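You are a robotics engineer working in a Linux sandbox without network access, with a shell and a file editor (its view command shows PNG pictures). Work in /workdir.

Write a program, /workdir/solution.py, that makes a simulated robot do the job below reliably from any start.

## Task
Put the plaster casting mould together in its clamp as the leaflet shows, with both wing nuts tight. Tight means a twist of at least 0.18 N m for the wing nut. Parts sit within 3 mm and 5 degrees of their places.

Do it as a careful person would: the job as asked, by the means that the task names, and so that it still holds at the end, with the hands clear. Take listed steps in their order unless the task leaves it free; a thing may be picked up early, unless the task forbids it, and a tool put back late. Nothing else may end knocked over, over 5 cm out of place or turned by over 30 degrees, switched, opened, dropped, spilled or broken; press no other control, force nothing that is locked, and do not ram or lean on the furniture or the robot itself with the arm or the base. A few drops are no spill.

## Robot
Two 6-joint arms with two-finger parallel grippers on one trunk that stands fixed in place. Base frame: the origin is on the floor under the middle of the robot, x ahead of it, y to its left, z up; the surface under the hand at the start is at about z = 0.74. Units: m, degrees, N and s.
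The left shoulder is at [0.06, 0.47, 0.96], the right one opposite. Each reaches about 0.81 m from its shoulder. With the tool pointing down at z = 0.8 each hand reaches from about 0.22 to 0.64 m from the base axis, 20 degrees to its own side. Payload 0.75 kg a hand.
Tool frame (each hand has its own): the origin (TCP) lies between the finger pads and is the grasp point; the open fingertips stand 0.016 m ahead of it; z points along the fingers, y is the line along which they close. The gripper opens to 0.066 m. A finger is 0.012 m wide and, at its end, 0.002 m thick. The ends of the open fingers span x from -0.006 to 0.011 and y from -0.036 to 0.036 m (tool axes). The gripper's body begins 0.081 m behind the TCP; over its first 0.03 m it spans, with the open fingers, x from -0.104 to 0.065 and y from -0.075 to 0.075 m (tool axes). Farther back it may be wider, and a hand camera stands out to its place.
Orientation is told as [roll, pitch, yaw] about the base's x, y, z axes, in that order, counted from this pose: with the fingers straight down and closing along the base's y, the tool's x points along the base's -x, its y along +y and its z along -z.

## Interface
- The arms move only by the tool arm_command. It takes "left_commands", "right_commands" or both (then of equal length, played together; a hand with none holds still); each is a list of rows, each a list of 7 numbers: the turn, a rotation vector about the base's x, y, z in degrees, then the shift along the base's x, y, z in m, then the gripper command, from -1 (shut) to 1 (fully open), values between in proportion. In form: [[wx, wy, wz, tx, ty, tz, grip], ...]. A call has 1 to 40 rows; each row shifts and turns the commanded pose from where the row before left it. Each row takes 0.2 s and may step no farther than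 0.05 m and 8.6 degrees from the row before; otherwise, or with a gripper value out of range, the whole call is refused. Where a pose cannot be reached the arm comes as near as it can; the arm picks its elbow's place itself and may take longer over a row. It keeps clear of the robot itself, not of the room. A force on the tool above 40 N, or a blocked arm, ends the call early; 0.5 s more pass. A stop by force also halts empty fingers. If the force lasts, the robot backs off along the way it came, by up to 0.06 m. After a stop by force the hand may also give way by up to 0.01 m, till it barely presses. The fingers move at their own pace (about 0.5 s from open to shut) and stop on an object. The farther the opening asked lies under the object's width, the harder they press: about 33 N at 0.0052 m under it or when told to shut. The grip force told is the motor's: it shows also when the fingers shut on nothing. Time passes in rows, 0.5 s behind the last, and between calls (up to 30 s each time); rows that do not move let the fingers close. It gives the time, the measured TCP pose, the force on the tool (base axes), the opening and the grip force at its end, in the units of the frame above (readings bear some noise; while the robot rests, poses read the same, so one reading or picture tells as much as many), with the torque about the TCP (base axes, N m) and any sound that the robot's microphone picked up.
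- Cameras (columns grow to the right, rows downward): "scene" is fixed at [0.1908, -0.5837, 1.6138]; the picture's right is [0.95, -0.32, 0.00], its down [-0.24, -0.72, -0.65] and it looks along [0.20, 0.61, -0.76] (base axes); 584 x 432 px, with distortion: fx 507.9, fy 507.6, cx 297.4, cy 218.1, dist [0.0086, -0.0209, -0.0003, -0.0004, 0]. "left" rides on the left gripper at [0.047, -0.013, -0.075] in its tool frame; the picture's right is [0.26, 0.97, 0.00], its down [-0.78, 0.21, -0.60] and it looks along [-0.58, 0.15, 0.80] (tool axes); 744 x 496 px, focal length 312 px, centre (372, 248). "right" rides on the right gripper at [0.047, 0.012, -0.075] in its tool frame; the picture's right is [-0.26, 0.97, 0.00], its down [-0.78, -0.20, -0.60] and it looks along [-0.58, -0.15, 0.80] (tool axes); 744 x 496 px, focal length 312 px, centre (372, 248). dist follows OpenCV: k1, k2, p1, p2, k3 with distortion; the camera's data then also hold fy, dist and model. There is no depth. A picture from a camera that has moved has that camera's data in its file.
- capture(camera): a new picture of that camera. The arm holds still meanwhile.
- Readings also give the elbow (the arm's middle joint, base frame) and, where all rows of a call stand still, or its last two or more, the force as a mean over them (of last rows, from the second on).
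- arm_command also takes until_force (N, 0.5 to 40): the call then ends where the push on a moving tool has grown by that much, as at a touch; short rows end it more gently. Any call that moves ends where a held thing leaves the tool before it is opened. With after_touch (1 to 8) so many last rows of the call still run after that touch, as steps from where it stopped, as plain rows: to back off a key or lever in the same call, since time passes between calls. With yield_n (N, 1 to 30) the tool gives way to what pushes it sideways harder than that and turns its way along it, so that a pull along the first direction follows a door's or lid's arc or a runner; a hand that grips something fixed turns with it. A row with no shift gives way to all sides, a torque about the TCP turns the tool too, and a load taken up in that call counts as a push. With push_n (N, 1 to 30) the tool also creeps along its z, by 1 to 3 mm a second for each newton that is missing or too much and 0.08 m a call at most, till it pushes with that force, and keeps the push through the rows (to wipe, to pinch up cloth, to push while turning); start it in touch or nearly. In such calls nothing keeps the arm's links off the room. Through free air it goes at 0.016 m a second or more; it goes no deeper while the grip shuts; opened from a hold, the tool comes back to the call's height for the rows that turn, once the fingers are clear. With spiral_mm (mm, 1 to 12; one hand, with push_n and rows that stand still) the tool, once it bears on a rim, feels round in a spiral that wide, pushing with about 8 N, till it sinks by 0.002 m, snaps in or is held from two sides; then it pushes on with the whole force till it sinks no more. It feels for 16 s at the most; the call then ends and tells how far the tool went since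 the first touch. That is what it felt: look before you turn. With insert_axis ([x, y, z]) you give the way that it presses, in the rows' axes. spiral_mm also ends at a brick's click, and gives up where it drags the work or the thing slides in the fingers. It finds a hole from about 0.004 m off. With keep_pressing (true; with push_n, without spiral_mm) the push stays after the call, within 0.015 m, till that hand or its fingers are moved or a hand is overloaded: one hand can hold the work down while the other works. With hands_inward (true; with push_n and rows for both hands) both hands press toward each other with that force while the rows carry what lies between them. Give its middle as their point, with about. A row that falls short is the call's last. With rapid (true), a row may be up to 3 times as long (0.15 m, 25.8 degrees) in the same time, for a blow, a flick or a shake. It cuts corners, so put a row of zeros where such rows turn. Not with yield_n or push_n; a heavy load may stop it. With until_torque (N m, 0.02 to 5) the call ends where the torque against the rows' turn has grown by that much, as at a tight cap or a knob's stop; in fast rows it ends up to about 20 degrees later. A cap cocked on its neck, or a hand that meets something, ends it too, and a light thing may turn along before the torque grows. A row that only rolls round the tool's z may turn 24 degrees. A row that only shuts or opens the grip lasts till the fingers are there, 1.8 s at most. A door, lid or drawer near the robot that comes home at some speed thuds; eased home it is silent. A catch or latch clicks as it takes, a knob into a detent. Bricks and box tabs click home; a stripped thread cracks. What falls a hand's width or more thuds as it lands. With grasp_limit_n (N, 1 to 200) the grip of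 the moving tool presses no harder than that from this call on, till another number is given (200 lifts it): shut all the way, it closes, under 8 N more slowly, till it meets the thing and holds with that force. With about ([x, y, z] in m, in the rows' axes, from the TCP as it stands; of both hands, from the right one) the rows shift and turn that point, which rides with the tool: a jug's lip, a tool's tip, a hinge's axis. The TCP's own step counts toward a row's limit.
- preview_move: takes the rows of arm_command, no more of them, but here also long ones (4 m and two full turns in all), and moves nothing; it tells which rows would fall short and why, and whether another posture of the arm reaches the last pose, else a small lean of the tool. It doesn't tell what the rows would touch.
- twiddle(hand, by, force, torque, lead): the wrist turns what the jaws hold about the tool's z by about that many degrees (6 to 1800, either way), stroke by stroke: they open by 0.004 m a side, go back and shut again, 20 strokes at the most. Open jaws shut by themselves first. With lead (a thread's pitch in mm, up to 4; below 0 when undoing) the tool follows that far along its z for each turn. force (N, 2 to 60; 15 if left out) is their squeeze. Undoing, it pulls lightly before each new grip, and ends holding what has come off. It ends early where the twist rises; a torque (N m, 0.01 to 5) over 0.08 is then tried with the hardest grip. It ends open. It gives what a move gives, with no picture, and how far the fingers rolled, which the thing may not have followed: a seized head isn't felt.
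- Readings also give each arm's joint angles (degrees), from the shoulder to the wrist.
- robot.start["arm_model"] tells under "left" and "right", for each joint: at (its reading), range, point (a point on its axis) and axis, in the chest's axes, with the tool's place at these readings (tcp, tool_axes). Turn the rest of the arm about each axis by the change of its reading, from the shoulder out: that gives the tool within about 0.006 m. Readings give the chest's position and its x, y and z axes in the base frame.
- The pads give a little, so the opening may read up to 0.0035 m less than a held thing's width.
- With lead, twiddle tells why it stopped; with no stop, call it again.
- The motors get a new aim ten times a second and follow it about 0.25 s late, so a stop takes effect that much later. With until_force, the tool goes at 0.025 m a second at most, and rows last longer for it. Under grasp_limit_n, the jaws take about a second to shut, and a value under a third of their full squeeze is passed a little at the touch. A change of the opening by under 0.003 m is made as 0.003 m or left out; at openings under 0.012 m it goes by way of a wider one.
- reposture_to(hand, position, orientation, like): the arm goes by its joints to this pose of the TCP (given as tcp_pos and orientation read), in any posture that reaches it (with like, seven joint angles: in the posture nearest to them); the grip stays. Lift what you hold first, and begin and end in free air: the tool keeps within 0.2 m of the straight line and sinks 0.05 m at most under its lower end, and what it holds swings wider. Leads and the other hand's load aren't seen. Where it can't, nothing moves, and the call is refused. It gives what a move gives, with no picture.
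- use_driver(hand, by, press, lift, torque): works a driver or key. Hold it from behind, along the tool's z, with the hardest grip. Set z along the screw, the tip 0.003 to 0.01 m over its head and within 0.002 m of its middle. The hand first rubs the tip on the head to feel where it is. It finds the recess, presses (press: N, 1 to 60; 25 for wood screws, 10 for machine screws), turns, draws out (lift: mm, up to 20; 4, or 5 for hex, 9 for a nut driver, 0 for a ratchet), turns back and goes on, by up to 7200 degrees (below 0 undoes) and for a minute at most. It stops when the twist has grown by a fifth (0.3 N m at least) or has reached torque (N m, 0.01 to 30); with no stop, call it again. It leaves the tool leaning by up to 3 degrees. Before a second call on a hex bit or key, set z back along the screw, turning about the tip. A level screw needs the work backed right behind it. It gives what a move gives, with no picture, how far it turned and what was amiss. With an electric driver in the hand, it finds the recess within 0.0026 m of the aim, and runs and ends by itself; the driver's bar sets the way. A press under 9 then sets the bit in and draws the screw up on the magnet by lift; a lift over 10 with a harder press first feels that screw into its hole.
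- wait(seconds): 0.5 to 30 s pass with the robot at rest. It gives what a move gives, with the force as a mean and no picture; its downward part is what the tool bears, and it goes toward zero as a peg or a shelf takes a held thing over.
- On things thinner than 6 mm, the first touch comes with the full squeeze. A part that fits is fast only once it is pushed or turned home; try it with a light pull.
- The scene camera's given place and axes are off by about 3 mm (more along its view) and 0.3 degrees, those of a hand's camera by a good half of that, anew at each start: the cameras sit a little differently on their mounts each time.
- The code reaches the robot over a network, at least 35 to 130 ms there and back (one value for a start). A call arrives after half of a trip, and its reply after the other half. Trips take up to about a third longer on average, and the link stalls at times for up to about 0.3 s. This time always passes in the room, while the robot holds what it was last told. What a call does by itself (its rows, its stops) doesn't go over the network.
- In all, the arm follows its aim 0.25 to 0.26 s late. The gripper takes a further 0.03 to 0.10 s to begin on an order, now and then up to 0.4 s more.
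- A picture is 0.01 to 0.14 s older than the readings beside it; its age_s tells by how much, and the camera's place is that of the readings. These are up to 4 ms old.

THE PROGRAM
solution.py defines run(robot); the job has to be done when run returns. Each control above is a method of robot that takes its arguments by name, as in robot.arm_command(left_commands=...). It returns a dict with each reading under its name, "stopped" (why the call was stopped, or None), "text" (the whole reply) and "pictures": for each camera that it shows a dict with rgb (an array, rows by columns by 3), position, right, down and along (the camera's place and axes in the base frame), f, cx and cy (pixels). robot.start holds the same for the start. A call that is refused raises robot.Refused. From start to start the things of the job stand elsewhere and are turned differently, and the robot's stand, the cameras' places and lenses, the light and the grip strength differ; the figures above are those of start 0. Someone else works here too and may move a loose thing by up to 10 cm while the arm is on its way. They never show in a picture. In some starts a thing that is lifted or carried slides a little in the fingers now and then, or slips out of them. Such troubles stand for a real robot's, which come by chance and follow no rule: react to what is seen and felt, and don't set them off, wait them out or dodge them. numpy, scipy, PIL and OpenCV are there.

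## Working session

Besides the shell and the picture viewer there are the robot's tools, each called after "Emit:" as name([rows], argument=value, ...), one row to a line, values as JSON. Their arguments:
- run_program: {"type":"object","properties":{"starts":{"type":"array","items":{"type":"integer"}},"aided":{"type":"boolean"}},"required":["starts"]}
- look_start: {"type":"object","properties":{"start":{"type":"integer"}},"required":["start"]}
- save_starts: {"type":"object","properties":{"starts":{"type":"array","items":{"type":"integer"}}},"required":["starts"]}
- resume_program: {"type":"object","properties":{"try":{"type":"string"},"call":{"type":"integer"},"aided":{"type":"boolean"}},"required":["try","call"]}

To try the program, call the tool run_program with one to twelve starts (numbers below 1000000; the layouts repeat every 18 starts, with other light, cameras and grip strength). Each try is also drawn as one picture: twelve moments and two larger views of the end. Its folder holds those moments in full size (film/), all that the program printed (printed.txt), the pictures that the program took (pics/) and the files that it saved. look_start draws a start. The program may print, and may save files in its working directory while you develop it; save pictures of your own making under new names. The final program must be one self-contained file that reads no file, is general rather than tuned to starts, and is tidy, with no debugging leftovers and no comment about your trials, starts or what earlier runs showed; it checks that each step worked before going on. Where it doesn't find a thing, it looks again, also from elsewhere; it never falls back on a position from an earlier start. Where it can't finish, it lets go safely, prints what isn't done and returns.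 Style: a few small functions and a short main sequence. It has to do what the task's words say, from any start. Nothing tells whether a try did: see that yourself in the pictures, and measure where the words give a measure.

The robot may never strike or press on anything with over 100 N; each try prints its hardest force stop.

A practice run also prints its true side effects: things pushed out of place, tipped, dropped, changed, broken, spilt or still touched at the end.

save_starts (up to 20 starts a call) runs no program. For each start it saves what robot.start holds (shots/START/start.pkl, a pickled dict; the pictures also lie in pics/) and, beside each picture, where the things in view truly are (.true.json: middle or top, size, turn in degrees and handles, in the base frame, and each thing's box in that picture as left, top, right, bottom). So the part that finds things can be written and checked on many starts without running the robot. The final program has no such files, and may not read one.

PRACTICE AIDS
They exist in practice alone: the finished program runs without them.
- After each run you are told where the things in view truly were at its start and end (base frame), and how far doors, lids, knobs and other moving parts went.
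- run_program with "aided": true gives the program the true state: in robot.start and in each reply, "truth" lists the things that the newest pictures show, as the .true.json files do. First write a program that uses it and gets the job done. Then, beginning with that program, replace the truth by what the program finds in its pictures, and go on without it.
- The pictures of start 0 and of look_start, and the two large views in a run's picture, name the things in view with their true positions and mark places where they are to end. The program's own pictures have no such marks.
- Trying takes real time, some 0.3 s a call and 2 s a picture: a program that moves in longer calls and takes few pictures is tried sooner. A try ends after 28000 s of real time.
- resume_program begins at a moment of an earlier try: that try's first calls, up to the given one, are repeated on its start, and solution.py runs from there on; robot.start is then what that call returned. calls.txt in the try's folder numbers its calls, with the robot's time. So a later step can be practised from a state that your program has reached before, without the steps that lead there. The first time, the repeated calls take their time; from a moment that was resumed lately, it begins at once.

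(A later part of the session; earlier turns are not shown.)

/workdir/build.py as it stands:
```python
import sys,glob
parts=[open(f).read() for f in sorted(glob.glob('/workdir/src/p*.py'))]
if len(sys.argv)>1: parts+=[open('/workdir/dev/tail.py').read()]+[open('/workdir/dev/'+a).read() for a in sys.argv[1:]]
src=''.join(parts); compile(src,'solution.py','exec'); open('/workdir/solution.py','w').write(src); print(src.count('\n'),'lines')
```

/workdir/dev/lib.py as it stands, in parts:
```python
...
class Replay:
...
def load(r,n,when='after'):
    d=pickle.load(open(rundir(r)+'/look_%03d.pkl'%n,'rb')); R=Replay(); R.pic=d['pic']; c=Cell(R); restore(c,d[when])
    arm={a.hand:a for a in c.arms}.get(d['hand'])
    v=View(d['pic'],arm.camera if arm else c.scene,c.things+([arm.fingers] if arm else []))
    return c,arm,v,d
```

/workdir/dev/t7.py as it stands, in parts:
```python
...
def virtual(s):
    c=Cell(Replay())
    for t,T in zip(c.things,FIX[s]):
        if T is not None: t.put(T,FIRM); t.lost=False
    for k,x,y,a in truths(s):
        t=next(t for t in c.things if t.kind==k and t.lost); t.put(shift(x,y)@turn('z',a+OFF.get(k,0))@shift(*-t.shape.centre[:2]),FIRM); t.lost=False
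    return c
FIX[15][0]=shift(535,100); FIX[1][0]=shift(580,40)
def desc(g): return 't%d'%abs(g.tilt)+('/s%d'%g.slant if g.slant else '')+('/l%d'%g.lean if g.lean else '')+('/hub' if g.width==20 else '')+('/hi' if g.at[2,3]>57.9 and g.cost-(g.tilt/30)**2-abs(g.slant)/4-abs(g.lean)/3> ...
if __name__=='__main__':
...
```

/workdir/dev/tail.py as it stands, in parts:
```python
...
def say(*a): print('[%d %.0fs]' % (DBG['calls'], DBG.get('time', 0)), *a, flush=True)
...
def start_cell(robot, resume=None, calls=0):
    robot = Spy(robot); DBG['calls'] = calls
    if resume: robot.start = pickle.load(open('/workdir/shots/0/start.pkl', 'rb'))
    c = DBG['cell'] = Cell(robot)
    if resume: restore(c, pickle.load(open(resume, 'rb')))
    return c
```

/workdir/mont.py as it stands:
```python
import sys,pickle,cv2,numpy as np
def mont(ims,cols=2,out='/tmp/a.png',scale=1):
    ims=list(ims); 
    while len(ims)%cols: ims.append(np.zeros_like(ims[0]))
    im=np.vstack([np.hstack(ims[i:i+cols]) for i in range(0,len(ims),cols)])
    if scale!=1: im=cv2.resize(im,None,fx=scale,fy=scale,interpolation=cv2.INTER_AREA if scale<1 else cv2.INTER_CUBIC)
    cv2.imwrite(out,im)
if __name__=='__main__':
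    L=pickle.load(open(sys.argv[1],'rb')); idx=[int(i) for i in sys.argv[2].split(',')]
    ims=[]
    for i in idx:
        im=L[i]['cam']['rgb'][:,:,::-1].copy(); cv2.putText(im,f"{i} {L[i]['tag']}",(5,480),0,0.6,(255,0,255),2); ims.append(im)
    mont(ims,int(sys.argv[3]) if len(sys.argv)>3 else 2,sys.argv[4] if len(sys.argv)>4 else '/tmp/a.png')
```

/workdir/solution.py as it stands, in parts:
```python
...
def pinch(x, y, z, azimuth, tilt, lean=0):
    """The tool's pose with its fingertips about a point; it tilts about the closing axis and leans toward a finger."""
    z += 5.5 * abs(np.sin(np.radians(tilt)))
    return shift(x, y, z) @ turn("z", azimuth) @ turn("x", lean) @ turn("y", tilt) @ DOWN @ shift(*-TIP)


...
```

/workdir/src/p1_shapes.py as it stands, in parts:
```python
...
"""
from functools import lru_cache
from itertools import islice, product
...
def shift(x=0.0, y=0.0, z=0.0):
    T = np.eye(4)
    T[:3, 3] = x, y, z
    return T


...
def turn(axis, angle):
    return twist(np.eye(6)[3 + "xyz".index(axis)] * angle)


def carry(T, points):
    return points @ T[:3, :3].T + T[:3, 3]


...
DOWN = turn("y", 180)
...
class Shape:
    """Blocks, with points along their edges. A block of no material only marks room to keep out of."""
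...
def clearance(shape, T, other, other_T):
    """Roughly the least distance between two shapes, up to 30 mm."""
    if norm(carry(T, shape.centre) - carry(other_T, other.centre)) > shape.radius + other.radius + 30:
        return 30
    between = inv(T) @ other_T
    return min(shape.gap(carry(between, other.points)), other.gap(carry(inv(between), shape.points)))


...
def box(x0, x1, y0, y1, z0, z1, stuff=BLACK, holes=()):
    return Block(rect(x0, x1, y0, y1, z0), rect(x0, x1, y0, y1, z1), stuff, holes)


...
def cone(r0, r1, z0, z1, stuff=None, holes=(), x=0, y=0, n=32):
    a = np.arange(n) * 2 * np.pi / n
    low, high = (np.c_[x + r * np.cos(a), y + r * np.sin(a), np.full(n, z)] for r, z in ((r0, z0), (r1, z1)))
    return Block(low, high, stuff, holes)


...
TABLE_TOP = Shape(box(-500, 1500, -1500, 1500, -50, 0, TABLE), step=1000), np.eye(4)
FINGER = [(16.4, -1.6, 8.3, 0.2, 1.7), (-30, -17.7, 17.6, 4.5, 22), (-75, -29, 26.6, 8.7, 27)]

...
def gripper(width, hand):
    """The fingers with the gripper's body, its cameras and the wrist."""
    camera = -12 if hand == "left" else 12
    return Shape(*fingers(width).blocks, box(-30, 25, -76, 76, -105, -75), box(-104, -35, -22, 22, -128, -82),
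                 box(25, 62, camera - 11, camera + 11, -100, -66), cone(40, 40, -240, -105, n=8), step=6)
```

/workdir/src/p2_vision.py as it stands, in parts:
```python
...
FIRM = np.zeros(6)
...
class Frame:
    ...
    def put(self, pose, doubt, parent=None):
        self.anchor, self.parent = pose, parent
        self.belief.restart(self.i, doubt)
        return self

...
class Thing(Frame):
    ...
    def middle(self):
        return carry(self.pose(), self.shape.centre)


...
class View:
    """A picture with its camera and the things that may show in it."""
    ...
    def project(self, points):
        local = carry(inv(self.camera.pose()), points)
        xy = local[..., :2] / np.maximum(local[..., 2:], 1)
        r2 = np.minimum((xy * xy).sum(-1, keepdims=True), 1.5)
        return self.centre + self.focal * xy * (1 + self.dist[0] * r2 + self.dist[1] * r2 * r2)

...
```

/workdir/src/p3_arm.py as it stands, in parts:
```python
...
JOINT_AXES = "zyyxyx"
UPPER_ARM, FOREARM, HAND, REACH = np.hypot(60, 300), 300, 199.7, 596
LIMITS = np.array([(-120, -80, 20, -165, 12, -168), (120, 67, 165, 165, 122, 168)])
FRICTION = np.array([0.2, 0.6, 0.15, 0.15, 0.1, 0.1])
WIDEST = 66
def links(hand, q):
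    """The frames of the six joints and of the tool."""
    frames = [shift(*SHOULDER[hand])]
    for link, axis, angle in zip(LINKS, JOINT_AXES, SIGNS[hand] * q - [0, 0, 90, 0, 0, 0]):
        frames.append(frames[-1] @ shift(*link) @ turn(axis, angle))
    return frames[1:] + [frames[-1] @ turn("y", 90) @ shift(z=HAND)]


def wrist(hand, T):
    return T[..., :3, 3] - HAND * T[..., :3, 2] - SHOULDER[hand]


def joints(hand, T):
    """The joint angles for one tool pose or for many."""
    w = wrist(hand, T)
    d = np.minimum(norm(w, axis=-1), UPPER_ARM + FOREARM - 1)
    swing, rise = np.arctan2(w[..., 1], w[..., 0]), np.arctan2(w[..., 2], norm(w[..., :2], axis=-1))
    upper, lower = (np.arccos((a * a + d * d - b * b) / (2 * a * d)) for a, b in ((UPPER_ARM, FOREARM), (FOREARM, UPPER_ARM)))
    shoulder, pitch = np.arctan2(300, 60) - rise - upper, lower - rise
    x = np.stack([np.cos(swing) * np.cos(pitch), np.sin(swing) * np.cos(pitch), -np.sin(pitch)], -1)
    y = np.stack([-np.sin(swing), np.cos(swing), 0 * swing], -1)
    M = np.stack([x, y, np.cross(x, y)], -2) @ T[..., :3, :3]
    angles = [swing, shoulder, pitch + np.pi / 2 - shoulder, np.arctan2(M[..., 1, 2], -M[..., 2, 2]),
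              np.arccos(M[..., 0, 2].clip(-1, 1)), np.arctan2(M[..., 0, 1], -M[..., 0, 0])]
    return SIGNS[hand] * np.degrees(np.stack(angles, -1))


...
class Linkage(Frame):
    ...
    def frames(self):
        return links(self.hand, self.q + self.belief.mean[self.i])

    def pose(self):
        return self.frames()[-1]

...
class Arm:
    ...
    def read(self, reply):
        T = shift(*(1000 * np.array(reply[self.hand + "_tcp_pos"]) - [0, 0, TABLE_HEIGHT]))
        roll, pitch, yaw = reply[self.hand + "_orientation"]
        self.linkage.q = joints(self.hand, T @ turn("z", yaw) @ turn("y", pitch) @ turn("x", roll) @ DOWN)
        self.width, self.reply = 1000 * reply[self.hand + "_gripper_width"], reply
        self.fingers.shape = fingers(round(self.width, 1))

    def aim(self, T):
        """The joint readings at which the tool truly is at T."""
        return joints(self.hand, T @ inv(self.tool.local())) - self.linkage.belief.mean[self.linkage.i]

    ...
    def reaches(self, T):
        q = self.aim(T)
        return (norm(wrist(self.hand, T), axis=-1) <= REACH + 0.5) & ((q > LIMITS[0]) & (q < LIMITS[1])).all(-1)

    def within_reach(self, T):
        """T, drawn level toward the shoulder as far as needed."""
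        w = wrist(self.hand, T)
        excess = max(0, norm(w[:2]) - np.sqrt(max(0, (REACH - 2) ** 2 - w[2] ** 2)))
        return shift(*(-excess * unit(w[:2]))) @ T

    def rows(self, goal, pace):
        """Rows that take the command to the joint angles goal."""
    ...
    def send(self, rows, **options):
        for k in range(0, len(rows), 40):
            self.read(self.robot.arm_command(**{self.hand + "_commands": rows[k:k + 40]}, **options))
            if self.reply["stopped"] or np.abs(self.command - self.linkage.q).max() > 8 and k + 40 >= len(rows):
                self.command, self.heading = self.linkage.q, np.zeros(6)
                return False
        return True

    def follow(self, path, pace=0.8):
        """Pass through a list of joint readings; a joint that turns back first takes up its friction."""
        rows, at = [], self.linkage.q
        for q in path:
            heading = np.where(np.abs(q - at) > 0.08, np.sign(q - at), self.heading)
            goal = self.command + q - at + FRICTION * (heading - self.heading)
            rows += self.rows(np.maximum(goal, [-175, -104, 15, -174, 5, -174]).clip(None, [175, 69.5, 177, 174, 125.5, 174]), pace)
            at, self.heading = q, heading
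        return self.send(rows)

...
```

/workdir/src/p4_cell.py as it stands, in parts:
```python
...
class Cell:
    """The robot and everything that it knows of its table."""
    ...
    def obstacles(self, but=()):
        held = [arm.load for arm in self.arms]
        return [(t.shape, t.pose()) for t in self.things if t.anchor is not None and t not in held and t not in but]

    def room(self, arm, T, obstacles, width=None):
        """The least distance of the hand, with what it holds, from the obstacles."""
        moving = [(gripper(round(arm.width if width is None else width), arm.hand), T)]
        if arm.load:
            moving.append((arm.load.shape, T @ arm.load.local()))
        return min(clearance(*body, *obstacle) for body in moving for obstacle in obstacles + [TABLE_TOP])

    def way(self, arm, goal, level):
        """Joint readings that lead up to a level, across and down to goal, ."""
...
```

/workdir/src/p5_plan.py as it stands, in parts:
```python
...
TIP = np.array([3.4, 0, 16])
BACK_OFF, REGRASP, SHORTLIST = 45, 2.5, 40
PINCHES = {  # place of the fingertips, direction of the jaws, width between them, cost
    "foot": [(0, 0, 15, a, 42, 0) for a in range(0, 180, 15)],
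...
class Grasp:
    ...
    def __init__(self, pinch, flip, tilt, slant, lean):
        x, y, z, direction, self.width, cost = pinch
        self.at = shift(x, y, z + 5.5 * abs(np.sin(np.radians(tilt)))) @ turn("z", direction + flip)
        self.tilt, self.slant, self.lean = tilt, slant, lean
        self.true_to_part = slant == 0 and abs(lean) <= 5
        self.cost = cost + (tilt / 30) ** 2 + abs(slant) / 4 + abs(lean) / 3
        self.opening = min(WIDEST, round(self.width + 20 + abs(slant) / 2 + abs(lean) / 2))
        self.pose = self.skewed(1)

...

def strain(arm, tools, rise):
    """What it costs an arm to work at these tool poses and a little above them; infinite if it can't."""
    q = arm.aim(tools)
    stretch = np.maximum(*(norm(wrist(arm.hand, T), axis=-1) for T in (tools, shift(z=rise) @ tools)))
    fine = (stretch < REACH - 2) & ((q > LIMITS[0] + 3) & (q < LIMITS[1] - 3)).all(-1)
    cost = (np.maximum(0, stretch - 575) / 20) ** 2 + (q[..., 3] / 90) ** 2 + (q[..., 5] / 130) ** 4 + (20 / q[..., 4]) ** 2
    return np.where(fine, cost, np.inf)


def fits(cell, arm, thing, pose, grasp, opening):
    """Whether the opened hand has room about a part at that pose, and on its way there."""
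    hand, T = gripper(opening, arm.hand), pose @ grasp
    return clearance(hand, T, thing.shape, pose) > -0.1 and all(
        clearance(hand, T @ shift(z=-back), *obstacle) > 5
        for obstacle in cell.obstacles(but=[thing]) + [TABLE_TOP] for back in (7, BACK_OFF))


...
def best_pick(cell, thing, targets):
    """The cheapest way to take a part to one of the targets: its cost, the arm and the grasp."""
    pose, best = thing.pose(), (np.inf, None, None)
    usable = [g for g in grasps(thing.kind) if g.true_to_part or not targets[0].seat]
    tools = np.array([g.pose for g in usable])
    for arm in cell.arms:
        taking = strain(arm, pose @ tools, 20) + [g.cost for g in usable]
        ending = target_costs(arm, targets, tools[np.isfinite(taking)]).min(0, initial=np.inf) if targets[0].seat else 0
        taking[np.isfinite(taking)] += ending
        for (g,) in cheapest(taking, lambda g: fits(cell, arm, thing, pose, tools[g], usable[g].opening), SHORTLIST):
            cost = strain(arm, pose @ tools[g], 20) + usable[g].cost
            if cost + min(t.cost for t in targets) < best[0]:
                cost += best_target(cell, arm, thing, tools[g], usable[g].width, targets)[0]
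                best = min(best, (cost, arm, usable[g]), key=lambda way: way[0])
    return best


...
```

```bash
cd /workdir/dev; python - <<'EOF'
from lib import *
st=pickle.load(open('/workdir/shots/0/start.pkl','rb'))
for h in ('left','right'):
    m=st['arm_model'][h]
    js=m['joints'] if isinstance(m,dict) and 'joints' in m else m
    print(h,[(j['at'],j['range']) for j in js] if isinstance(js,list) else js)
EOF
grep -n "preview" -r /workdir/old /workdir/base.py /workdir/dev | head; grep -il "short" /workdir/runs/*/printed.txt; grep -h -i "short" /workdir/runs/*/printed.txt | cut -c1-260 | head -20
```

```text
left {'at': [41.06, 9.47, 0.0, 86.56, 0.1, 85.18, 40.79], 'range': [[-175.0, 175.0], [-104.0, 70.0], [0.0, 0.0], [2.0, 178.0], [-175.0, 175.0], [-105.0, 126.0], [-175.0, 175.0]], 'point': [[0.06, 0.47, -0.048], [0.06, 0.47, 0.0], [0.06, 0.47, 0.0], [0.1415, 0.399, 0.2861], [0.2915, 0.2684, 0.2651], [0.3665, 0.203, 0.2546], [0.3647, 0.2044, 0.1498]], 'axis': [[0.0, 0.0, -1.0], [0.6568, 0.7541, 0.0], [0.0, 0.0, 0.0], [0.6568, 0.7541, 0.0], [-0.7499, 0.6532, 0.1051], [0.6567, 0.7542, -0.0017], [0.0171, -0.0127, 0.9998]], 'slides': [False, False, False, False, False, False, False], 'tcp': [0.3632, 0.2056, 0.0549], 'tool_axes': [[-0.9999, 0.0036, 0.0163], [0.0038, 0.9999, 0.0126], [-0.0163, 0.0126, -0.9998]]}
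right {'at': [53.25, 22.51, 0.0, 67.76, -0.06, 91.05, 52.88], 'range': [[-175.0, 175.0], [-104.0, 70.0], [0.0, 0.0], [2.0, 178.0], [-175.0, 175.0], [-105.0, 126.0], [-175.0, 175.0]], 'point': [[0.06, -0.47, -0.0481], [0.06, -0.47, 0.0], [0.06, -0.47, 0.0], [0.1616, -0.3339, 0.2543], [0.2813, -0.1736, 0.2534], [0.3411, -0.0935, 0.2529], [0.3398, -0.0955, 0.1482]], 'axis': [[0.0, 0.0, 1.0], [-0.8013, 0.5983, 0.0], [0.0, 0.0, 0.0], [-0.8013, 0.5983, 0.0], [0.5983, 0.8013, -0.0048], [-0.8013, 0.5983, -0.001], [-0.013, -0.0191, -0.9997]], 'slides': [False, False, False, False, False, False, False], 'tcp': [0.3386, -0.0973, 0.0532], 'tool_axes': [[-0.9999, -0.0055, 0.0123], [-0.0058, 0.9998, -0.019], [-0.0122, -0.0191, -0.9997]]}
```

```bash
cd /workdir; cat > dev/e6.py <<'EOF'
def run(robot):
    c=start_cell(robot,'/workdir/runs/009_start0/mark_18.pkl',18); a=c.arms[1]; R=c.robot
    def short(t): return ' / '.join(l for l in t.split('\n') if not l.startswith(('left_','right_','chest','time')))[:420]
    for q2,q4 in ((40,36),(45,30),(50,24),(55,18),(60,12),(66,40),(68,40),(69.5,40),(68,28)):
        q=np.array([5,q2,q4,0,45,0.]); keep=a.command; rows=a.rows(q,1); a.command=keep
        try: t=short(R.preview_move(right_commands=rows)['text'])
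        except Exception as e: t='ERR '+str(e)[:200]
        say(q2,q4,'stretch %.1f'%norm(wrist('right',links('right',q)[-1])),t)
    for q2,q4 in ((45,30),(50,24),(55,18),(60,12)):
        q=np.array([5,q2,q4,0,45,0.]); ok=a.follow([q]); say(q2,q4,ok,a.linkage.q,'stretch %.1f'%norm(wrist('right',links('right',a.linkage.q)[-1])),short(a.reply['text']))
    q=np.array([5,40,50,0,60,0.]); a.follow([q]); say(a.linkage.q,a.command)
    r=a.reply; j=r['right_joint angles']
    r=R.reposture_to(hand='right',position=r['right_tcp_pos'],orientation=r['right_orientation'],like=j); q0=a.linkage.q; a.read(r); a.command=q0; say('reposture',a.linkage.q,a.linkage.q-q0,short(r['text']))
    for to in (-150,150,0):
        g=a.command.copy(); g[5]=to; a.send(a.rows(g,1)); say('lag',(a.command-a.linkage.q).round(2))
EOF
python build.py e6.py
```

```text
1076 lines
```

Emit:
resume_program(try="009_start0", call=18)

```text
start 0: the program ran to its end; ended at 71 s after 18 calls; force stops 0; side effects: none; picture: runs/014_start0/film.png
truly, at the start (base frame, m): mould foot middle [0.335, 0.266, 0.754], turned 130.0 degrees; mould side middle [0.441, -0.287, 0.775], turned 176.0 degrees; mould side middle [0.316, -0.048, 0.775], turned -31.0 degrees; mould side middle [0.613, 0.074, 0.775], turned 25.0 degrees; mould side middle [0.619, -0.157, 0.775], turned -78.0 degrees; pouring collar middle [0.369, 0.452, 0.751], turned 80.0 degrees; clamp bar middle [0.518, 0.3, 0.746], turned 78.0 degrees; wing nut middle [0.555, -0.333, 0.75], turned -33.0 degrees; wing nut middle [0.357, -0.148, 0.75], turned 101.0 degrees
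truly, at the end (base frame, m): mould foot middle [0.335, 0.266, 0.754], turned 130.0 degrees; mould side middle [0.441, -0.287, 0.775], turned 176.0 degrees; mould side middle [0.316, -0.048, 0.775], turned -31.0 degrees; mould side middle [0.613, 0.074, 0.775], turned 25.0 degrees; mould side middle [0.619, -0.157, 0.775], turned -78.0 degrees; pouring collar middle [0.369, 0.452, 0.751], turned 80.0 degrees; clamp bar middle [0.518, 0.3, 0.746], turned 78.0 degrees; wing nut middle [0.555, -0.333, 0.75], turned -33.0 degrees; wing nut middle [0.357, -0.148, 0.75], turned 101.0 degrees; potter rib middle [0.89, -0.521, 0.743], turned -113.0 degrees; leaflet middle [0.806, -0.007, 0.873], turned -97.0 degrees
[19 0s] 40 36 stretch 591.9 every row is in reach
[20 0s] 45 30 stretch 597.9 every row is in reach
[21 0s] 50 24 stretch 602.2 every row is in reach
[22 0s] 55 18 stretch 604.9 every row is in reach
[23 0s] 60 12 stretch 605.9 every row is in reach
[24 0s] 66 40 stretch 587.1 every row is in reach
[25 0s] 68 40 stretch 587.1 every row is in reach
[26 0s] 69.5 40 stretch 587.1 every row is in reach
[27 0s] 68 28 stretch 599.5 every row is in reach
[28 59s] 45 30 True [ 4.8 47.8 28.9  1.2 45.8 -2. ] stretch 598.8 right joints allow a turn about the tool's z of: [170.0, -170.0]
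[29 60s] 50 24 True [ 5.3 51.8 20.  -0.1 46.9 -0.2] stretch 604.2 right joints allow a turn about the tool's z of: [170.0, -170.0]
[30 60s] 55 18 True [ 5.2 55.1 17.9  0.4 45.1 -0. ] stretch 604.9 right joints allow a turn about the tool's z of: [170.0, -170.0]
[31 61s] 60 12 True [ 5.2 56.5 17.9 -0.7 41.8  0.6] stretch 604.9 right joints allow a turn about the tool's z of: [0.0, 0.0]
[32 62s] [ 4.8 40.1 50.2 -0.3 59.7  0.4] [ 4.9 38.5 50.9 -1.6 59.1  1.5]
[33 63s] reposture [ 4.8 40.6 50.5 -0.5 59.8  0.4] [-0.   0.5  0.3 -0.2  0.1 -0. ] 
[34 65s] lag [ 0.1 -0.8 -0.6 -0.  -0.2 -0.7]
[35 69s] lag [-0.  -1.  -0.3  0.2 -0.3  0.5]
[36 71s] lag [ 0.  -0.9 -0.8 -0.1  0.  -0.6]
```

```bash
cd /workdir; cat runs/014*/printed.txt
```

```text
[19 0s] 40 36 stretch 591.9 every row is in reach
[20 0s] 45 30 stretch 597.9 every row is in reach
[21 0s] 50 24 stretch 602.2 every row is in reach
[22 0s] 55 18 stretch 604.9 every row is in reach
[23 0s] 60 12 stretch 605.9 every row is in reach
[24 0s] 66 40 stretch 587.1 every row is in reach
[25 0s] 68 40 stretch 587.1 every row is in reach
[26 0s] 69.5 40 stretch 587.1 every row is in reach
[27 0s] 68 28 stretch 599.5 every row is in reach
[28 59s] 45 30 True [ 4.8 47.8 28.9  1.2 45.8 -2. ] stretch 598.8 right joints allow a turn about the tool's z of: [170.0, -170.0]
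[29 60s] 50 24 True [ 5.3 51.8 20.  -0.1 46.9 -0.2] stretch 604.2 right joints allow a turn about the tool's z of: [170.0, -170.0]
[30 60s] 55 18 True [ 5.2 55.1 17.9  0.4 45.1 -0. ] stretch 604.9 right joints allow a turn about the tool's z of: [170.0, -170.0]
[31 61s] 60 12 True [ 5.2 56.5 17.9 -0.7 41.8  0.6] stretch 604.9 right joints allow a turn about the tool's z of: [0.0, 0.0]
[32 62s] [ 4.8 40.1 50.2 -0.3 59.7  0.4] [ 4.9 38.5 50.9 -1.6 59.1  1.5]
[33 63s] reposture [ 4.8 40.6 50.5 -0.5 59.8  0.4] [-0.   0.5  0.3 -0.2  0.1 -0. ] 
[34 65s] lag [ 0.1 -0.8 -0.6 -0.  -0.2 -0.7]
[35 69s] lag [-0.  -1.  -0.3  0.2 -0.3  0.5]
[36 71s] lag [ 0.  -0.9 -0.8 -0.1  0.  -0.6]
```

```bash
cd /workdir; python - <<'EOF'
s=open('src/p3_arm.py').read()
s=s.replace("199.7, 596","199.7, 603").replace("LIMITS = np.array([(-120, -80, 20, -165, 12, -168), (120, 67, 165, 165, 122, 168)])","LIMITS = np.array([(-120, -80, 20, -165, 12, -165), (120, 68, 165, 165, 120, 165)])\nSTOPS = np.array([(-175, -104, 18, -174, 5, -174), (175, 69.8, 177, 174, 125.5, 174)])")
s=s.replace("np.maximum(goal, [-175, -104, 15, -174, 5, -174]).clip(None, [175, 69.5, 177, 174, 125.5, 174])","goal.clip(*STOPS)")
s=s.replace("UPPER_ARM + FOREARM - 1)","UPPER_ARM + FOREARM - 0.5)")
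s=s.replace("FRICTION = np.array([0.2, 0.6, 0.15, 0.15, 0.1, 0.1])","FRICTION = np.array([0.2, 0.6, 0.15, 0, 0, 0])")
open('src/p3_arm.py','w').write(s)
s=open('src/p5_plan.py').read()
s=s.replace("((q > LIMITS[0] + 3) & (q < LIMITS[1] - 3))","((q > LIMITS[0]) & (q < LIMITS[1]))")
s=s.replace('''    return clearance(hand, T, thing.shape, pose) > -0.1 and all(
        clearance(hand, T @ shift(z=-back), *obstacle) > 5
        for obstacle in cell.obstacles(but=[thing]) + [TABLE_TOP] for back in (7, BACK_OFF))
''','''    return all(clearance(hand, T @ shift(z=-back), *obstacle) > 5
               for obstacle in cell.obstacles(but=[thing]) + [TABLE_TOP] for back in (7, BACK_OFF))


def can_take(cell, arm, thing, grasp):
    """Whether the hand has room for a grasp, with some to spare about the part itself."""
    return (clearance(gripper(grasp.opening - 5, arm.hand), grasp.pose, thing.shape, np.eye(4)) > -0.1
            and fits(cell, arm, thing, thing.pose(), grasp.pose, grasp.opening))
''')
s=s.replace("lambda g: fits(cell, arm, thing, pose, tools[g], usable[g].opening)","lambda g: can_take(cell, arm, thing, usable[g])")
i=s.index('PINCHES = {'); j=s.index('def strain')
s=s[:i]+'''Pinch = namedtuple("Pinch", "place direction width opening cost slant lean")
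PINCHES = {
    "foot": [Pinch((0, 0, 15), a, 42, 62, 0, 0, 0) for a in range(0, 180, 15)],
    "side": [Pinch((0, 37, z), 0, 15, 36, cost, 40, 20) for z, cost in ((53, 0), (58, 1.5))],
    "collar": [Pinch(carry(turn("z", a), np.array([0, 43, 8.5])), a, 24, 44, 0, 30, 0) for a in range(0, 360, 90)],
    "bar": [Pinch((0, y, 3), 90, 50, 66, (y / 30) ** 2, 16, 0) for y in range(-60, 61, 15)]
    + [Pinch((x, 0, 3), 90, 10, 24, 5, 0, 20) for x in (-20, 20)],
    "nut": [Pinch((0, 0, 7), 0, 38, 58, 0, 20, 0)] + [Pinch((0, 0, 2.5), a, 19, 52, 2, 20, 0) for a in range(60, 121, 15)],
}


class Grasp:
    """The tool tilts about the line of the jaws. To reach far it may also slant or lean; the part then gives way."""

    def __init__(self, pinch, flip, tilt, slant, lean):
        self.width, self.tilt, self.slant, self.lean = pinch.width, tilt, slant, lean
        self.opening = min(WIDEST, round(pinch.opening + (abs(slant) + abs(lean)) * (pinch.width > 10) / 2))
        x, y, z = pinch.place
        z = max(z, 2.5 + self.opening / 2 * abs(np.sin(np.radians(lean)))) + 5.5 * abs(np.sin(np.radians(tilt)))
        self.at = shift(x, y, z) @ turn("z", pinch.direction + flip)
        self.firm = slant == 0 and abs(lean) <= 5
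        self.cost = pinch.cost + (tilt / 30) ** 2 + abs(slant) / 4 + abs(lean) / 3
        self.pose = self.skewed(1)

    def skewed(self, share):
        return (self.at @ turn("z", share * self.slant) @ turn("x", share * self.lean) @ turn("y", self.tilt)
                @ DOWN @ shift(*-TIP))


@lru_cache(None)
def grasps(kind):
    return [Grasp(pinch, *angles) for pinch in PINCHES[kind] for angles in product(
        (0, 180), range(-55, 56, 5), np.unique(np.linspace(-pinch.slant, pinch.slant, 9)), range(-pinch.lean, pinch.lean + 1, 5))]


'''+s[j:]
s=s.replace('true_to_part','firm')
open('src/p5_plan.py','w').write(s)
EOF
sed -i 's/^from functools import lru_cache/from collections import namedtuple\nfrom functools import lru_cache/' src/p1_shapes.py
cd dev; sed -i "s/g.width==20/g.width in (19,10)/" t7.py; (python t7.py 0 1 2 3 4 5 6 7 8 > /tmp/o1 2>&1; ) & python t7.py 9 10 11 12 13 14 15 16 17 >/tmp/o2 2>&1; wait; cat /tmp/o1 /tmp/o2
```

```text
0 [490.  -2.] f l 2 t25 | s r 3 t30 | s r 3 t40 | s* r 7 t25/l5 | s r 1 t15 | s* l 12 t25/l-20 | s r 1 t15 | c l 1 t15 | b l 2 t25 | n r 4 t35 | n r 1 t5 8s
1 [580.  40.] f l 3 t35 | SIDE-FAIL[ 579. -137.   35.] | s l 2 t30 | s l 5 t50 | s* r 6 t5 | s l 3 t25/l5 | c l 2 t30 | b l 4 t45 | n l 1 t20 | n r 2 t30 4s
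2 [488.  -1.] f l 1 t15 | s r 3 t30 | s r 4 t30/l5 | s r 1 t15 | s l 6 t30/l5/hi | c l 1 t15 | b l 1 t25 | n r 4 t35 | n r 0 t5 4s
3 [537. -56.] f* l 5 t5 | f r 2 t30 | s r 3 t35 | s r 2 t35 | s r 1 t15 | s r 1 t15 | c l 3 t40 | b* l 14 t15/l-10/hub | b r 2 t25 | n r 3 t35 | n r 3 t25/hub 4s
4 [535. 252.] f l 0 t5 | s l 1 t15 | s l 2 t15 | s* r 3 t0 | s l 0 t0 | s* r 4 t20 | s l 0 t5 | c l 0 t5 | b l 8 t0/l5/hub | n l 0 t5 | NUT-FAIL[692. 111.  10.] 5s
5 [487.   1.] f l 1 t15 | s r 3 t35 | s l 1 t15 | s r 1 t15 | s* r 6 t40 | s l 1 t15 | c l 2 t15 | b l 2 t25 | n r 4 t40 | n r 0 t5 4s
6 [482.  -4.] f l 1 t15 | s r 2 t30 | s r 3 t35 | s r 1 t10 | s* r 12 t55/s-10/l5 | s r 1 t15 | c l 1 t15 | b* l 13 t40/s16 | b l 2 t25 | n l 0 t5 | n r 0 t5 5s
7 [585.  92.] f l 2 t20 | s* r 10 t5 | s l 7 t30/l-5 L6 | s* r 4 t0 | s l 1 t20 | s l 3 t40 | s* r 4 t5 | s l 1 t20 | c l 1 t20 | b* l 11 t40/s-12 | b l 3 t35 | n l 1 t15 | n l 4 t35 12s
8 [525. -42.] f r 1 t15 | s r 3 t35 | s r 3 t35 | s r 2 t15 | s* r 10 t25/l15 | s r 1 t15 | c l 2 t35 | b l 5 t40 | n r 3 t35 | n r 1 t5 4s
9 [ 481. -101.] f r 0 t5 | s r 1 t10 | s r 1 t10 | s r 0 t5 | s r 1 t10 | c l 3 t40 | b* l 5 t20 | b r 0 t5 | n r 1 t20 | n r 0 t5 5s
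10 [487. 106.] f l 0 t0 | s l 2 t5 | s l 4 t45 | s* r 3 t5 | s l 0 t10 | s* r 3 t5 | s l 0 t5 | c l 0 t5 | b l 0 t5 | n* r 3 t5 | n l 0 t5 | NUT-FAIL[590.  94.  10.] 6s
11 [487.   4.] f l 1 t15 | s r 3 t30 | s r 4 t35 | s r 1 t15 | s* r 14 t55/s-10/l10 | s r 1 t15 | c l 1 t15 | b l 2 t25 | n r 4 t40 | n r 1 t10 4s
12 [541. -47.] f r 2 t35 | s r 5 t30/l5 | s r 3 t35 | s r 2 t20 | s* r 10 t20/l-15 | s r 1 t20 | c l 3 t40 | b* l 5 t15 | b r 2 t30 | n l 1 t25 | n r 1 t10 9s
13 [485. 103.] f l 0 t0 | s l 1 t15 | s* r 3 t0 | s l 0 t5 | s* r 3 t0 | s l 0 t10 | s* r 6 t35 | s l 0 t5 | c l 0 t5 | b l 1 t20 | n l 1 t25 | n r 1 t25 8s
14 [497. 149.] f l 0 t5 | s* r 3 t5 | s l 0 t5 | s* r 3 t5 | s l 0 t5 | s* r 3 t15 | s l 0 t0 | s* l 15 t20/s10/l-20 | s l 0 t5 | c l 0 t5 | b l 0 t5 | n l 0 t5 | n l 1 t10 10s
15 [535. 100.] f l 1 t10 | s* r 4 t5 | s l 2 t30 | s* r 3 t0 | s l 0 t5 | s* r 4 t5 | s l 1 t20 | s* r 23 t55/s-40/l-15 | s l 0 t5 | c l 0 t5 | b l 1 t20 | n l 3 t40 | n r 2 t35 11s
16 [489. 151.] f l 0 t5 | s l 0 t0 | s l 4 t40 | s* r 3 t5 | s l 0 t0 | s* r 7 t50 | s l 0 t5 | c l 0 t5 | b l 0 t5 | n l 4 t25/hub | n r 4 t35/hub 4s
17 [538.  48.] f l 1 t20 | s l 5 t35/l5 | s* r 3 t0 | s l 1 t15 | s r 3 t45 | s* r 5 t25 | s l 1 t15 | c l 1 t15 | b l 2 t30 | n l 1 t25 | n r 2 t25 8s
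```

```bash
cd /workdir/dev; cat > t9.py <<'EOF'
from lib import *
ims=[]
for s in (0,4):
    st=pickle.load(open(f'/workdir/shots/{s}/start.pkl','rb')); R=Replay(); R.start=st; c=Cell(R); v=View(st['pictures']['scene'],c.scene,[])
    im=cv2.resize(np.clip((v.rgb[:,:,::-1]/255)**0.55*255,0,255).astype(np.uint8),None,fx=2,fy=2,interpolation=cv2.INTER_CUBIC)
    for a in c.arms:
        F=a.linkage.frames()
        fore=Shape(box(0,190,-20,20,-20,20),box(190,330,-35,35,-35,35),step=3)
        for sh,T,col in ((gripper(66,a.hand),F[-1],(0,255,255)),(fore,F[2],(255,0,255))):
            for p in v.project(carry(T,sh.points)): cv2.circle(im,tuple((p*2+.5).round().astype(int)),0,col,-1)
    ims.append(im[:,100:850])
mont(ims,2)
EOF
python t9.py
```

```text
(no output)
```

View /tmp/a.png

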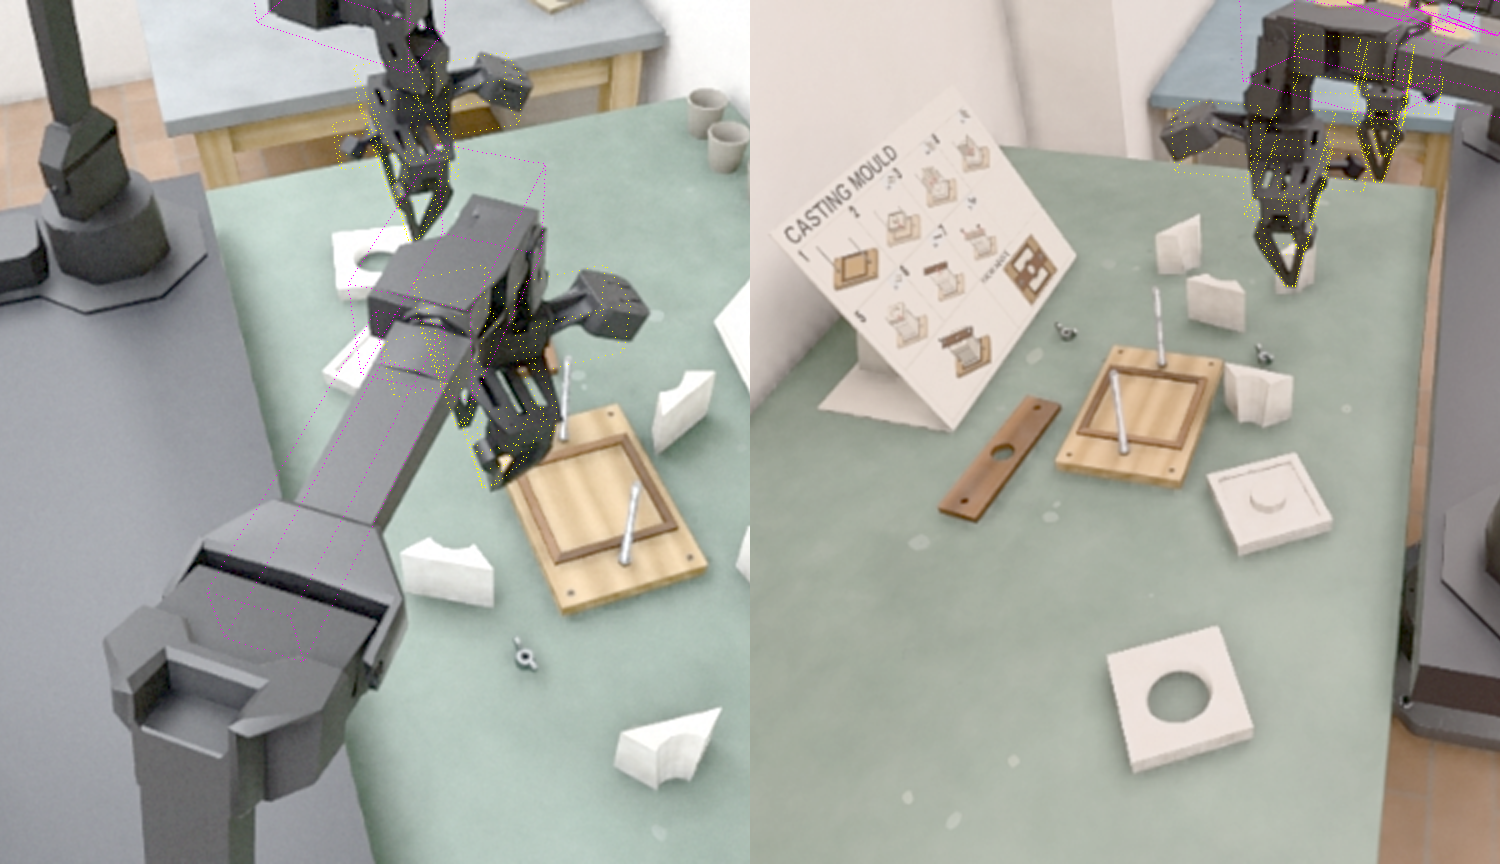

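View /workdir/runs/013_start0/film.png

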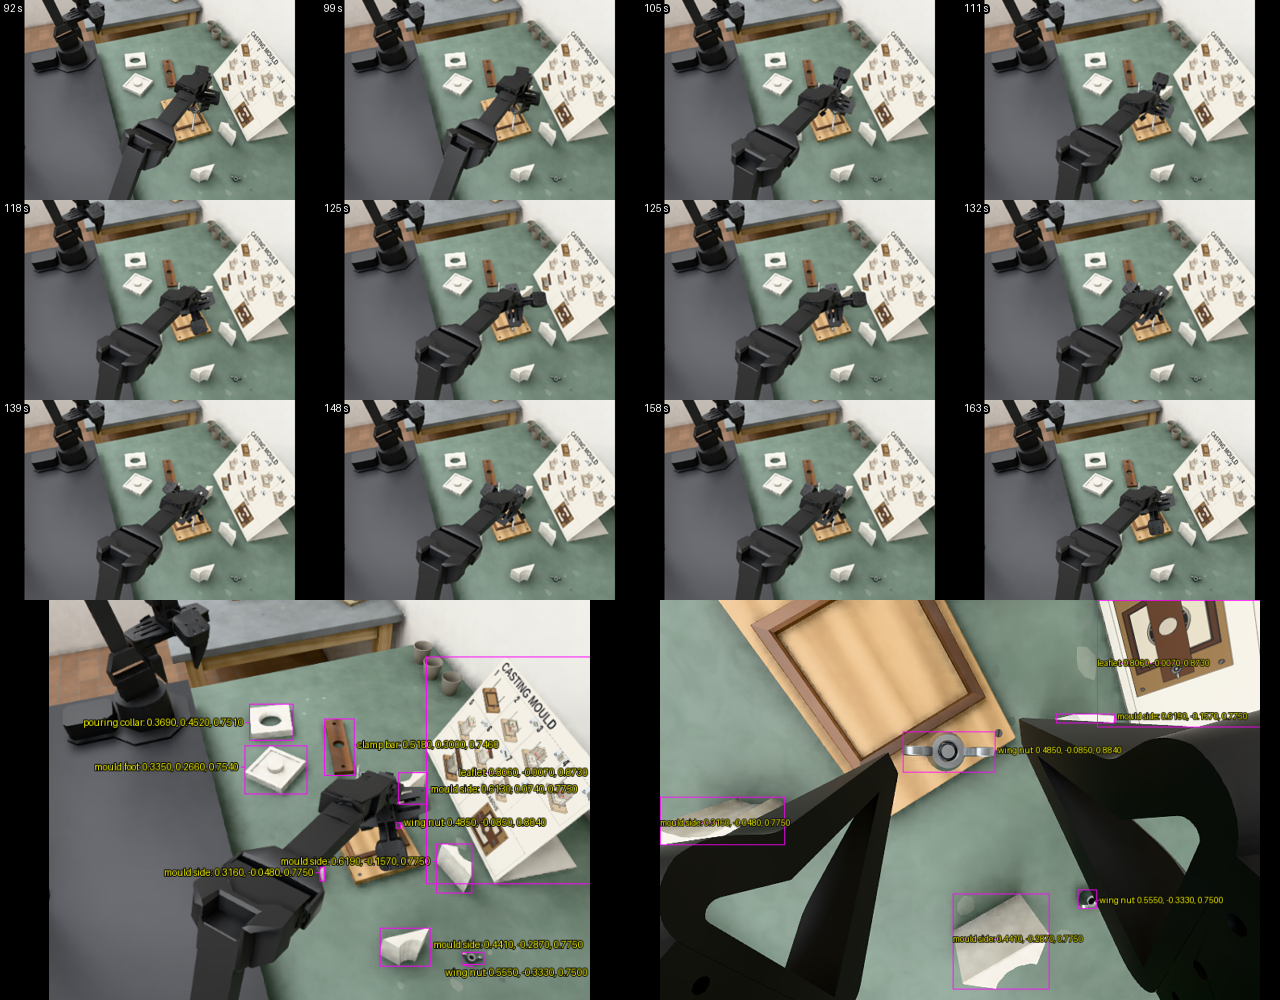

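```bash
cd /workdir; python - <<'EOF'
s=open('src/p1_shapes.py').read()
s=s.replace("cone(40, 40, -240, -105, n=8), step=6)","cone(33, 33, -215, -105, n=8), step=6)")
s=s.replace("FINGER = [","FOREARM_SHAPE = Shape(box(0, 190, -22, 22, -15, 15), box(190, 320, -38, 38, -22, 22), step=8)\nFINGER = [")
open('src/p1_shapes.py','w').write(s)
s=open('src/p3_arm.py').read()
s=s.replace('''    def within_reach(''','''    def body(self, T, opening):
        """The hand at T and the forearm behind it, as shapes with their poses."""
        return [(gripper(round(opening), self.hand), T), (FOREARM_SHAPE, links(self.hand, joints(self.hand, T))[2])]

    def within_reach(''')
open('src/p3_arm.py','w').write(s)
s=open('src/p4_cell.py').read()
s=s.replace("moving = [(gripper(round(arm.width if width is None else width), arm.hand), T)]","moving = arm.body(T, max(arm.width, arm.opening))").replace("def room(self, arm, T, obstacles, width=None)","def room(self, arm, T, obstacles)")
open('src/p4_cell.py','w').write(s)
s=open('src/p5_plan.py').read()
s=s.replace('''    hand, T = gripper(opening, arm.hand), pose @ grasp
    return all(clearance(hand, T @ shift(z=-back), *obstacle) > 5
               for obstacle in cell.obstacles(but=[thing]) + [TABLE_TOP] for back in (7, BACK_OFF))
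''','''    obstacles = cell.obstacles(but=[thing]) + [TABLE_TOP]
    return all(clearance(*body, *obstacle) > 5 for back in (6, BACK_OFF)
               for body in arm.body(pose @ grasp @ shift(z=-back), opening) for obstacle in obstacles)
''')
open('src/p5_plan.py','w').write(s)
EOF
cd dev; cat > t8.py <<'EOF'
from t7 import *
c=virtual(1); C=c.clamp.pose(); t=c.things[5]; c.things[2].put(C@shift(z=17.2),FIRM); arm=c.arms[0]; R=[]
for u in c.things[3:]: u.anchor=None
for l in (0,3,6,9,12):
    P=C@shift(z=29.2)@turn('z',-90)@shift(y=15.6)@turn('x',l)@shift(y=-15.6)
    for g in grasps('side'):
        if abs(g.slant)>10 or abs(g.lean)>10: continue
        T=P@g.pose; st=norm(wrist('left',T)); st2=norm(wrist('left',shift(z=32)@T))
        if max(st,st2)<606 and abs(arm.aim(T)[5])<165:
            cl=min(clearance(*b,*o) for b in arm.body(T,27) for o in c.obstacles(but=[t]))
            if cl>3: R.append((l+abs(g.lean)+abs(g.slant),l,desc(g),g.tilt,round(st),round(st2),round(cl,1),arm.aim(T).round()))
for r in sorted(R,key=lambda r:r[0])[:25]: print(r)
for s,x,y in ((4,692,111),(10,590,94)):
    c=virtual(s); t=min(c.things[2:],key=lambda t:np.hypot(*(t.middle()[:2]-[x,y]))); G=grasps(t.kind); tools=np.array([g.pose for g in G]); arm=c.arms[0]
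    k=strain(arm,t.pose()@tools,20)+[g.cost for g in G]; o=np.argsort(k)[:np.isfinite(k).sum()]
    R=[(round(min(clearance(*b,*ob) for b in arm.body(t.pose()@tools[i]@shift(z=-6),G[i].opening) for ob in c.obstacles(but=[t])),1),desc(G[i]),round(k[i],1),G[i].opening,can_take(c,arm,t,G[i])) for i in o]
    print(s,len(o),sorted(R)[::-1][:8])
EOF
python t8.py
```

```text
(np.float64(12.0), 12, 't30/hi', 30, 600, 604, np.float64(5.7), array([ 32.,  66.,  27.,  22.,  63., 113.]))
(np.float64(14.0), 9, 't30/l-5/hi', 30, 598, 601, np.float64(4.1), array([ 32.,  64.,  30.,  21.,  59., 112.]))
(np.float64(17.0), 12, 't25/l-5', 25, 595, 599, np.float64(4.4), array([ 35.,  63.,  33.,  14.,  57., 116.]))
(np.float64(17.0), 12, 't25/l-5/hi', 25, 595, 599, np.float64(8.9), array([ 35.,  62.,  34.,  14.,  57., 116.]))
(np.float64(17.0), 12, 't30/l-5/hi', 30, 587, 590, np.float64(4.8), array([ 33.,  59.,  40.,  21.,  52., 110.]))
(np.float64(19.0), 9, 't20/l-10', 20, 601, 605, np.float64(7.3), array([ 36.,  66.,  26.,   6.,  61., 121.]))
(np.float64(19.0), 9, 't20/l-10/hi', 20, 600, 605, np.float64(11.9), array([ 36.,  65.,  27.,   6.,  62., 121.]))
(np.float64(19.0), 9, 't25/l-10/hi', 25, 592, 596, np.float64(7.2), array([ 35.,  61.,  36.,  13.,  54., 116.]))
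(np.float64(19.0), 9, 't30/l-10/hi', 30, 584, 588, np.float64(3.2), array([ 33.,  59.,  42.,  20.,  49., 109.]))
(np.float64(19.0), 9, 't30/s10/hi', 30, 596, 599, np.float64(4.4), array([ 33.,  63.,  32.,  20.,  58., 124.]))
(np.float64(21.0), 6, 't30/s10/l-5/hi', 30, 595, 598, np.float64(3.3), array([ 33.,  63.,  33.,  19.,  56., 124.]))
(np.float64(22.0), 12, 't15/l-10', 15, 600, 604, np.float64(13.6), array([ 38.,  65.,  28.,  -1.,  61., 126.]))
(np.float64(22.0), 12, 't20/l-10', 20, 590, 594, np.float64(8.4), array([ 37.,  60.,  38.,   4.,  53., 121.]))
(np.float64(22.0), 12, 't25/l-10', 25, 581, 585, np.float64(3.9), array([ 35.,  58.,  44.,  12.,  47., 115.]))
(np.float64(22.0), 12, 't25/s10', 25, 596, 600, np.float64(4.8), array([ 35.,  63.,  32.,  13.,  58., 128.]))
(np.float64(22.0), 12, 't15/l-10/hi', 15, 599, 604, np.float64(18.4), array([ 38.,  64.,  28.,  -1.,  61., 126.]))
(np.float64(22.0), 12, 't20/l-10/hi', 20, 590, 594, np.float64(13.1), array([ 37.,  60.,  38.,   4.,  53., 121.]))
(np.float64(22.0), 12, 't25/l-10/hi', 25, 581, 585, np.float64(8.3), array([ 35.,  57.,  44.,  12.,  47., 115.]))
(np.float64(22.0), 12, 't25/s10/hi', 25, 596, 600, np.float64(9.4), array([ 35.,  63.,  32.,  13.,  58., 128.]))
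(np.float64(22.0), 12, 't30/l-10/hi', 30, 574, 577, np.float64(4.2), array([ 34.,  56.,  49.,  20.,  43., 107.]))
(np.float64(22.0), 12, 't30/s10/hi', 30, 585, 589, np.float64(5.1), array([ 33.,  59.,  42.,  20.,  51., 121.]))
(np.float64(24.0), 9, 't25/s10/l-5', 25, 595, 599, np.float64(4.0), array([ 35.,  63.,  33.,  11.,  56., 128.]))
(np.float64(24.0), 9, 't25/s10/l-5/hi', 25, 595, 599, np.float64(8.5), array([ 35.,  62.,  33.,  11.,  57., 128.]))
(np.float64(24.0), 9, 't30/s10/l-5/hi', 30, 584, 588, np.float64(4.2), array([ 34.,  59.,  42.,  18.,  49., 122.]))
(np.float64(26.0), 6, 't25/s10/l-10/hi', 25, 594, 598, np.float64(7.4), array([ 35.,  62.,  34.,   9.,  55., 129.]))
4 63 [(np.float64(1.2), 't50/s5/hub', np.float64(7.3), 54, False), (np.float64(1.2), 't50/s10/hub', np.float64(9.0), 57, False), (np.float64(1.2), 't50/s-5/hub', np.float64(7.8), 54, False), (np.float64(1.2), 't50/s-20/hub', np.float64(11.5), 62, False), (np.float64(1.2), 't50/s-10/hub', np.float64(8.5), 57, False), (np.float64(0.1), 't45/s15/hub', np.float64(8.9), 60, False), (np.float64(0.1), 't45/s-15/hub', np.float64(8.9), 60, False), (np.float64(0.1), 't45/hub', np.float64(5.1), 52, False)]
10 209 [(np.float64(5.2), 't25/s20', np.float64(5.9), 66, True), (np.float64(5.1), 't20/s20', np.float64(7.3), 66, True), (np.float64(4.5), 't30/s20', np.float64(6.3), 66, False), (np.float64(4.5), 't20/s15', np.float64(4.5), 66, False), (np.float64(4.2), 't25/s20', np.float64(7.4), 66, False), (np.float64(4.2), 't15/s15', np.float64(7.2), 66, False), (np.float64(3.7), 't25/s15', np.float64(4.7), 66, False), (np.float64(3.4), 't20/s15', np.float64(6.3), 66, False)]
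```

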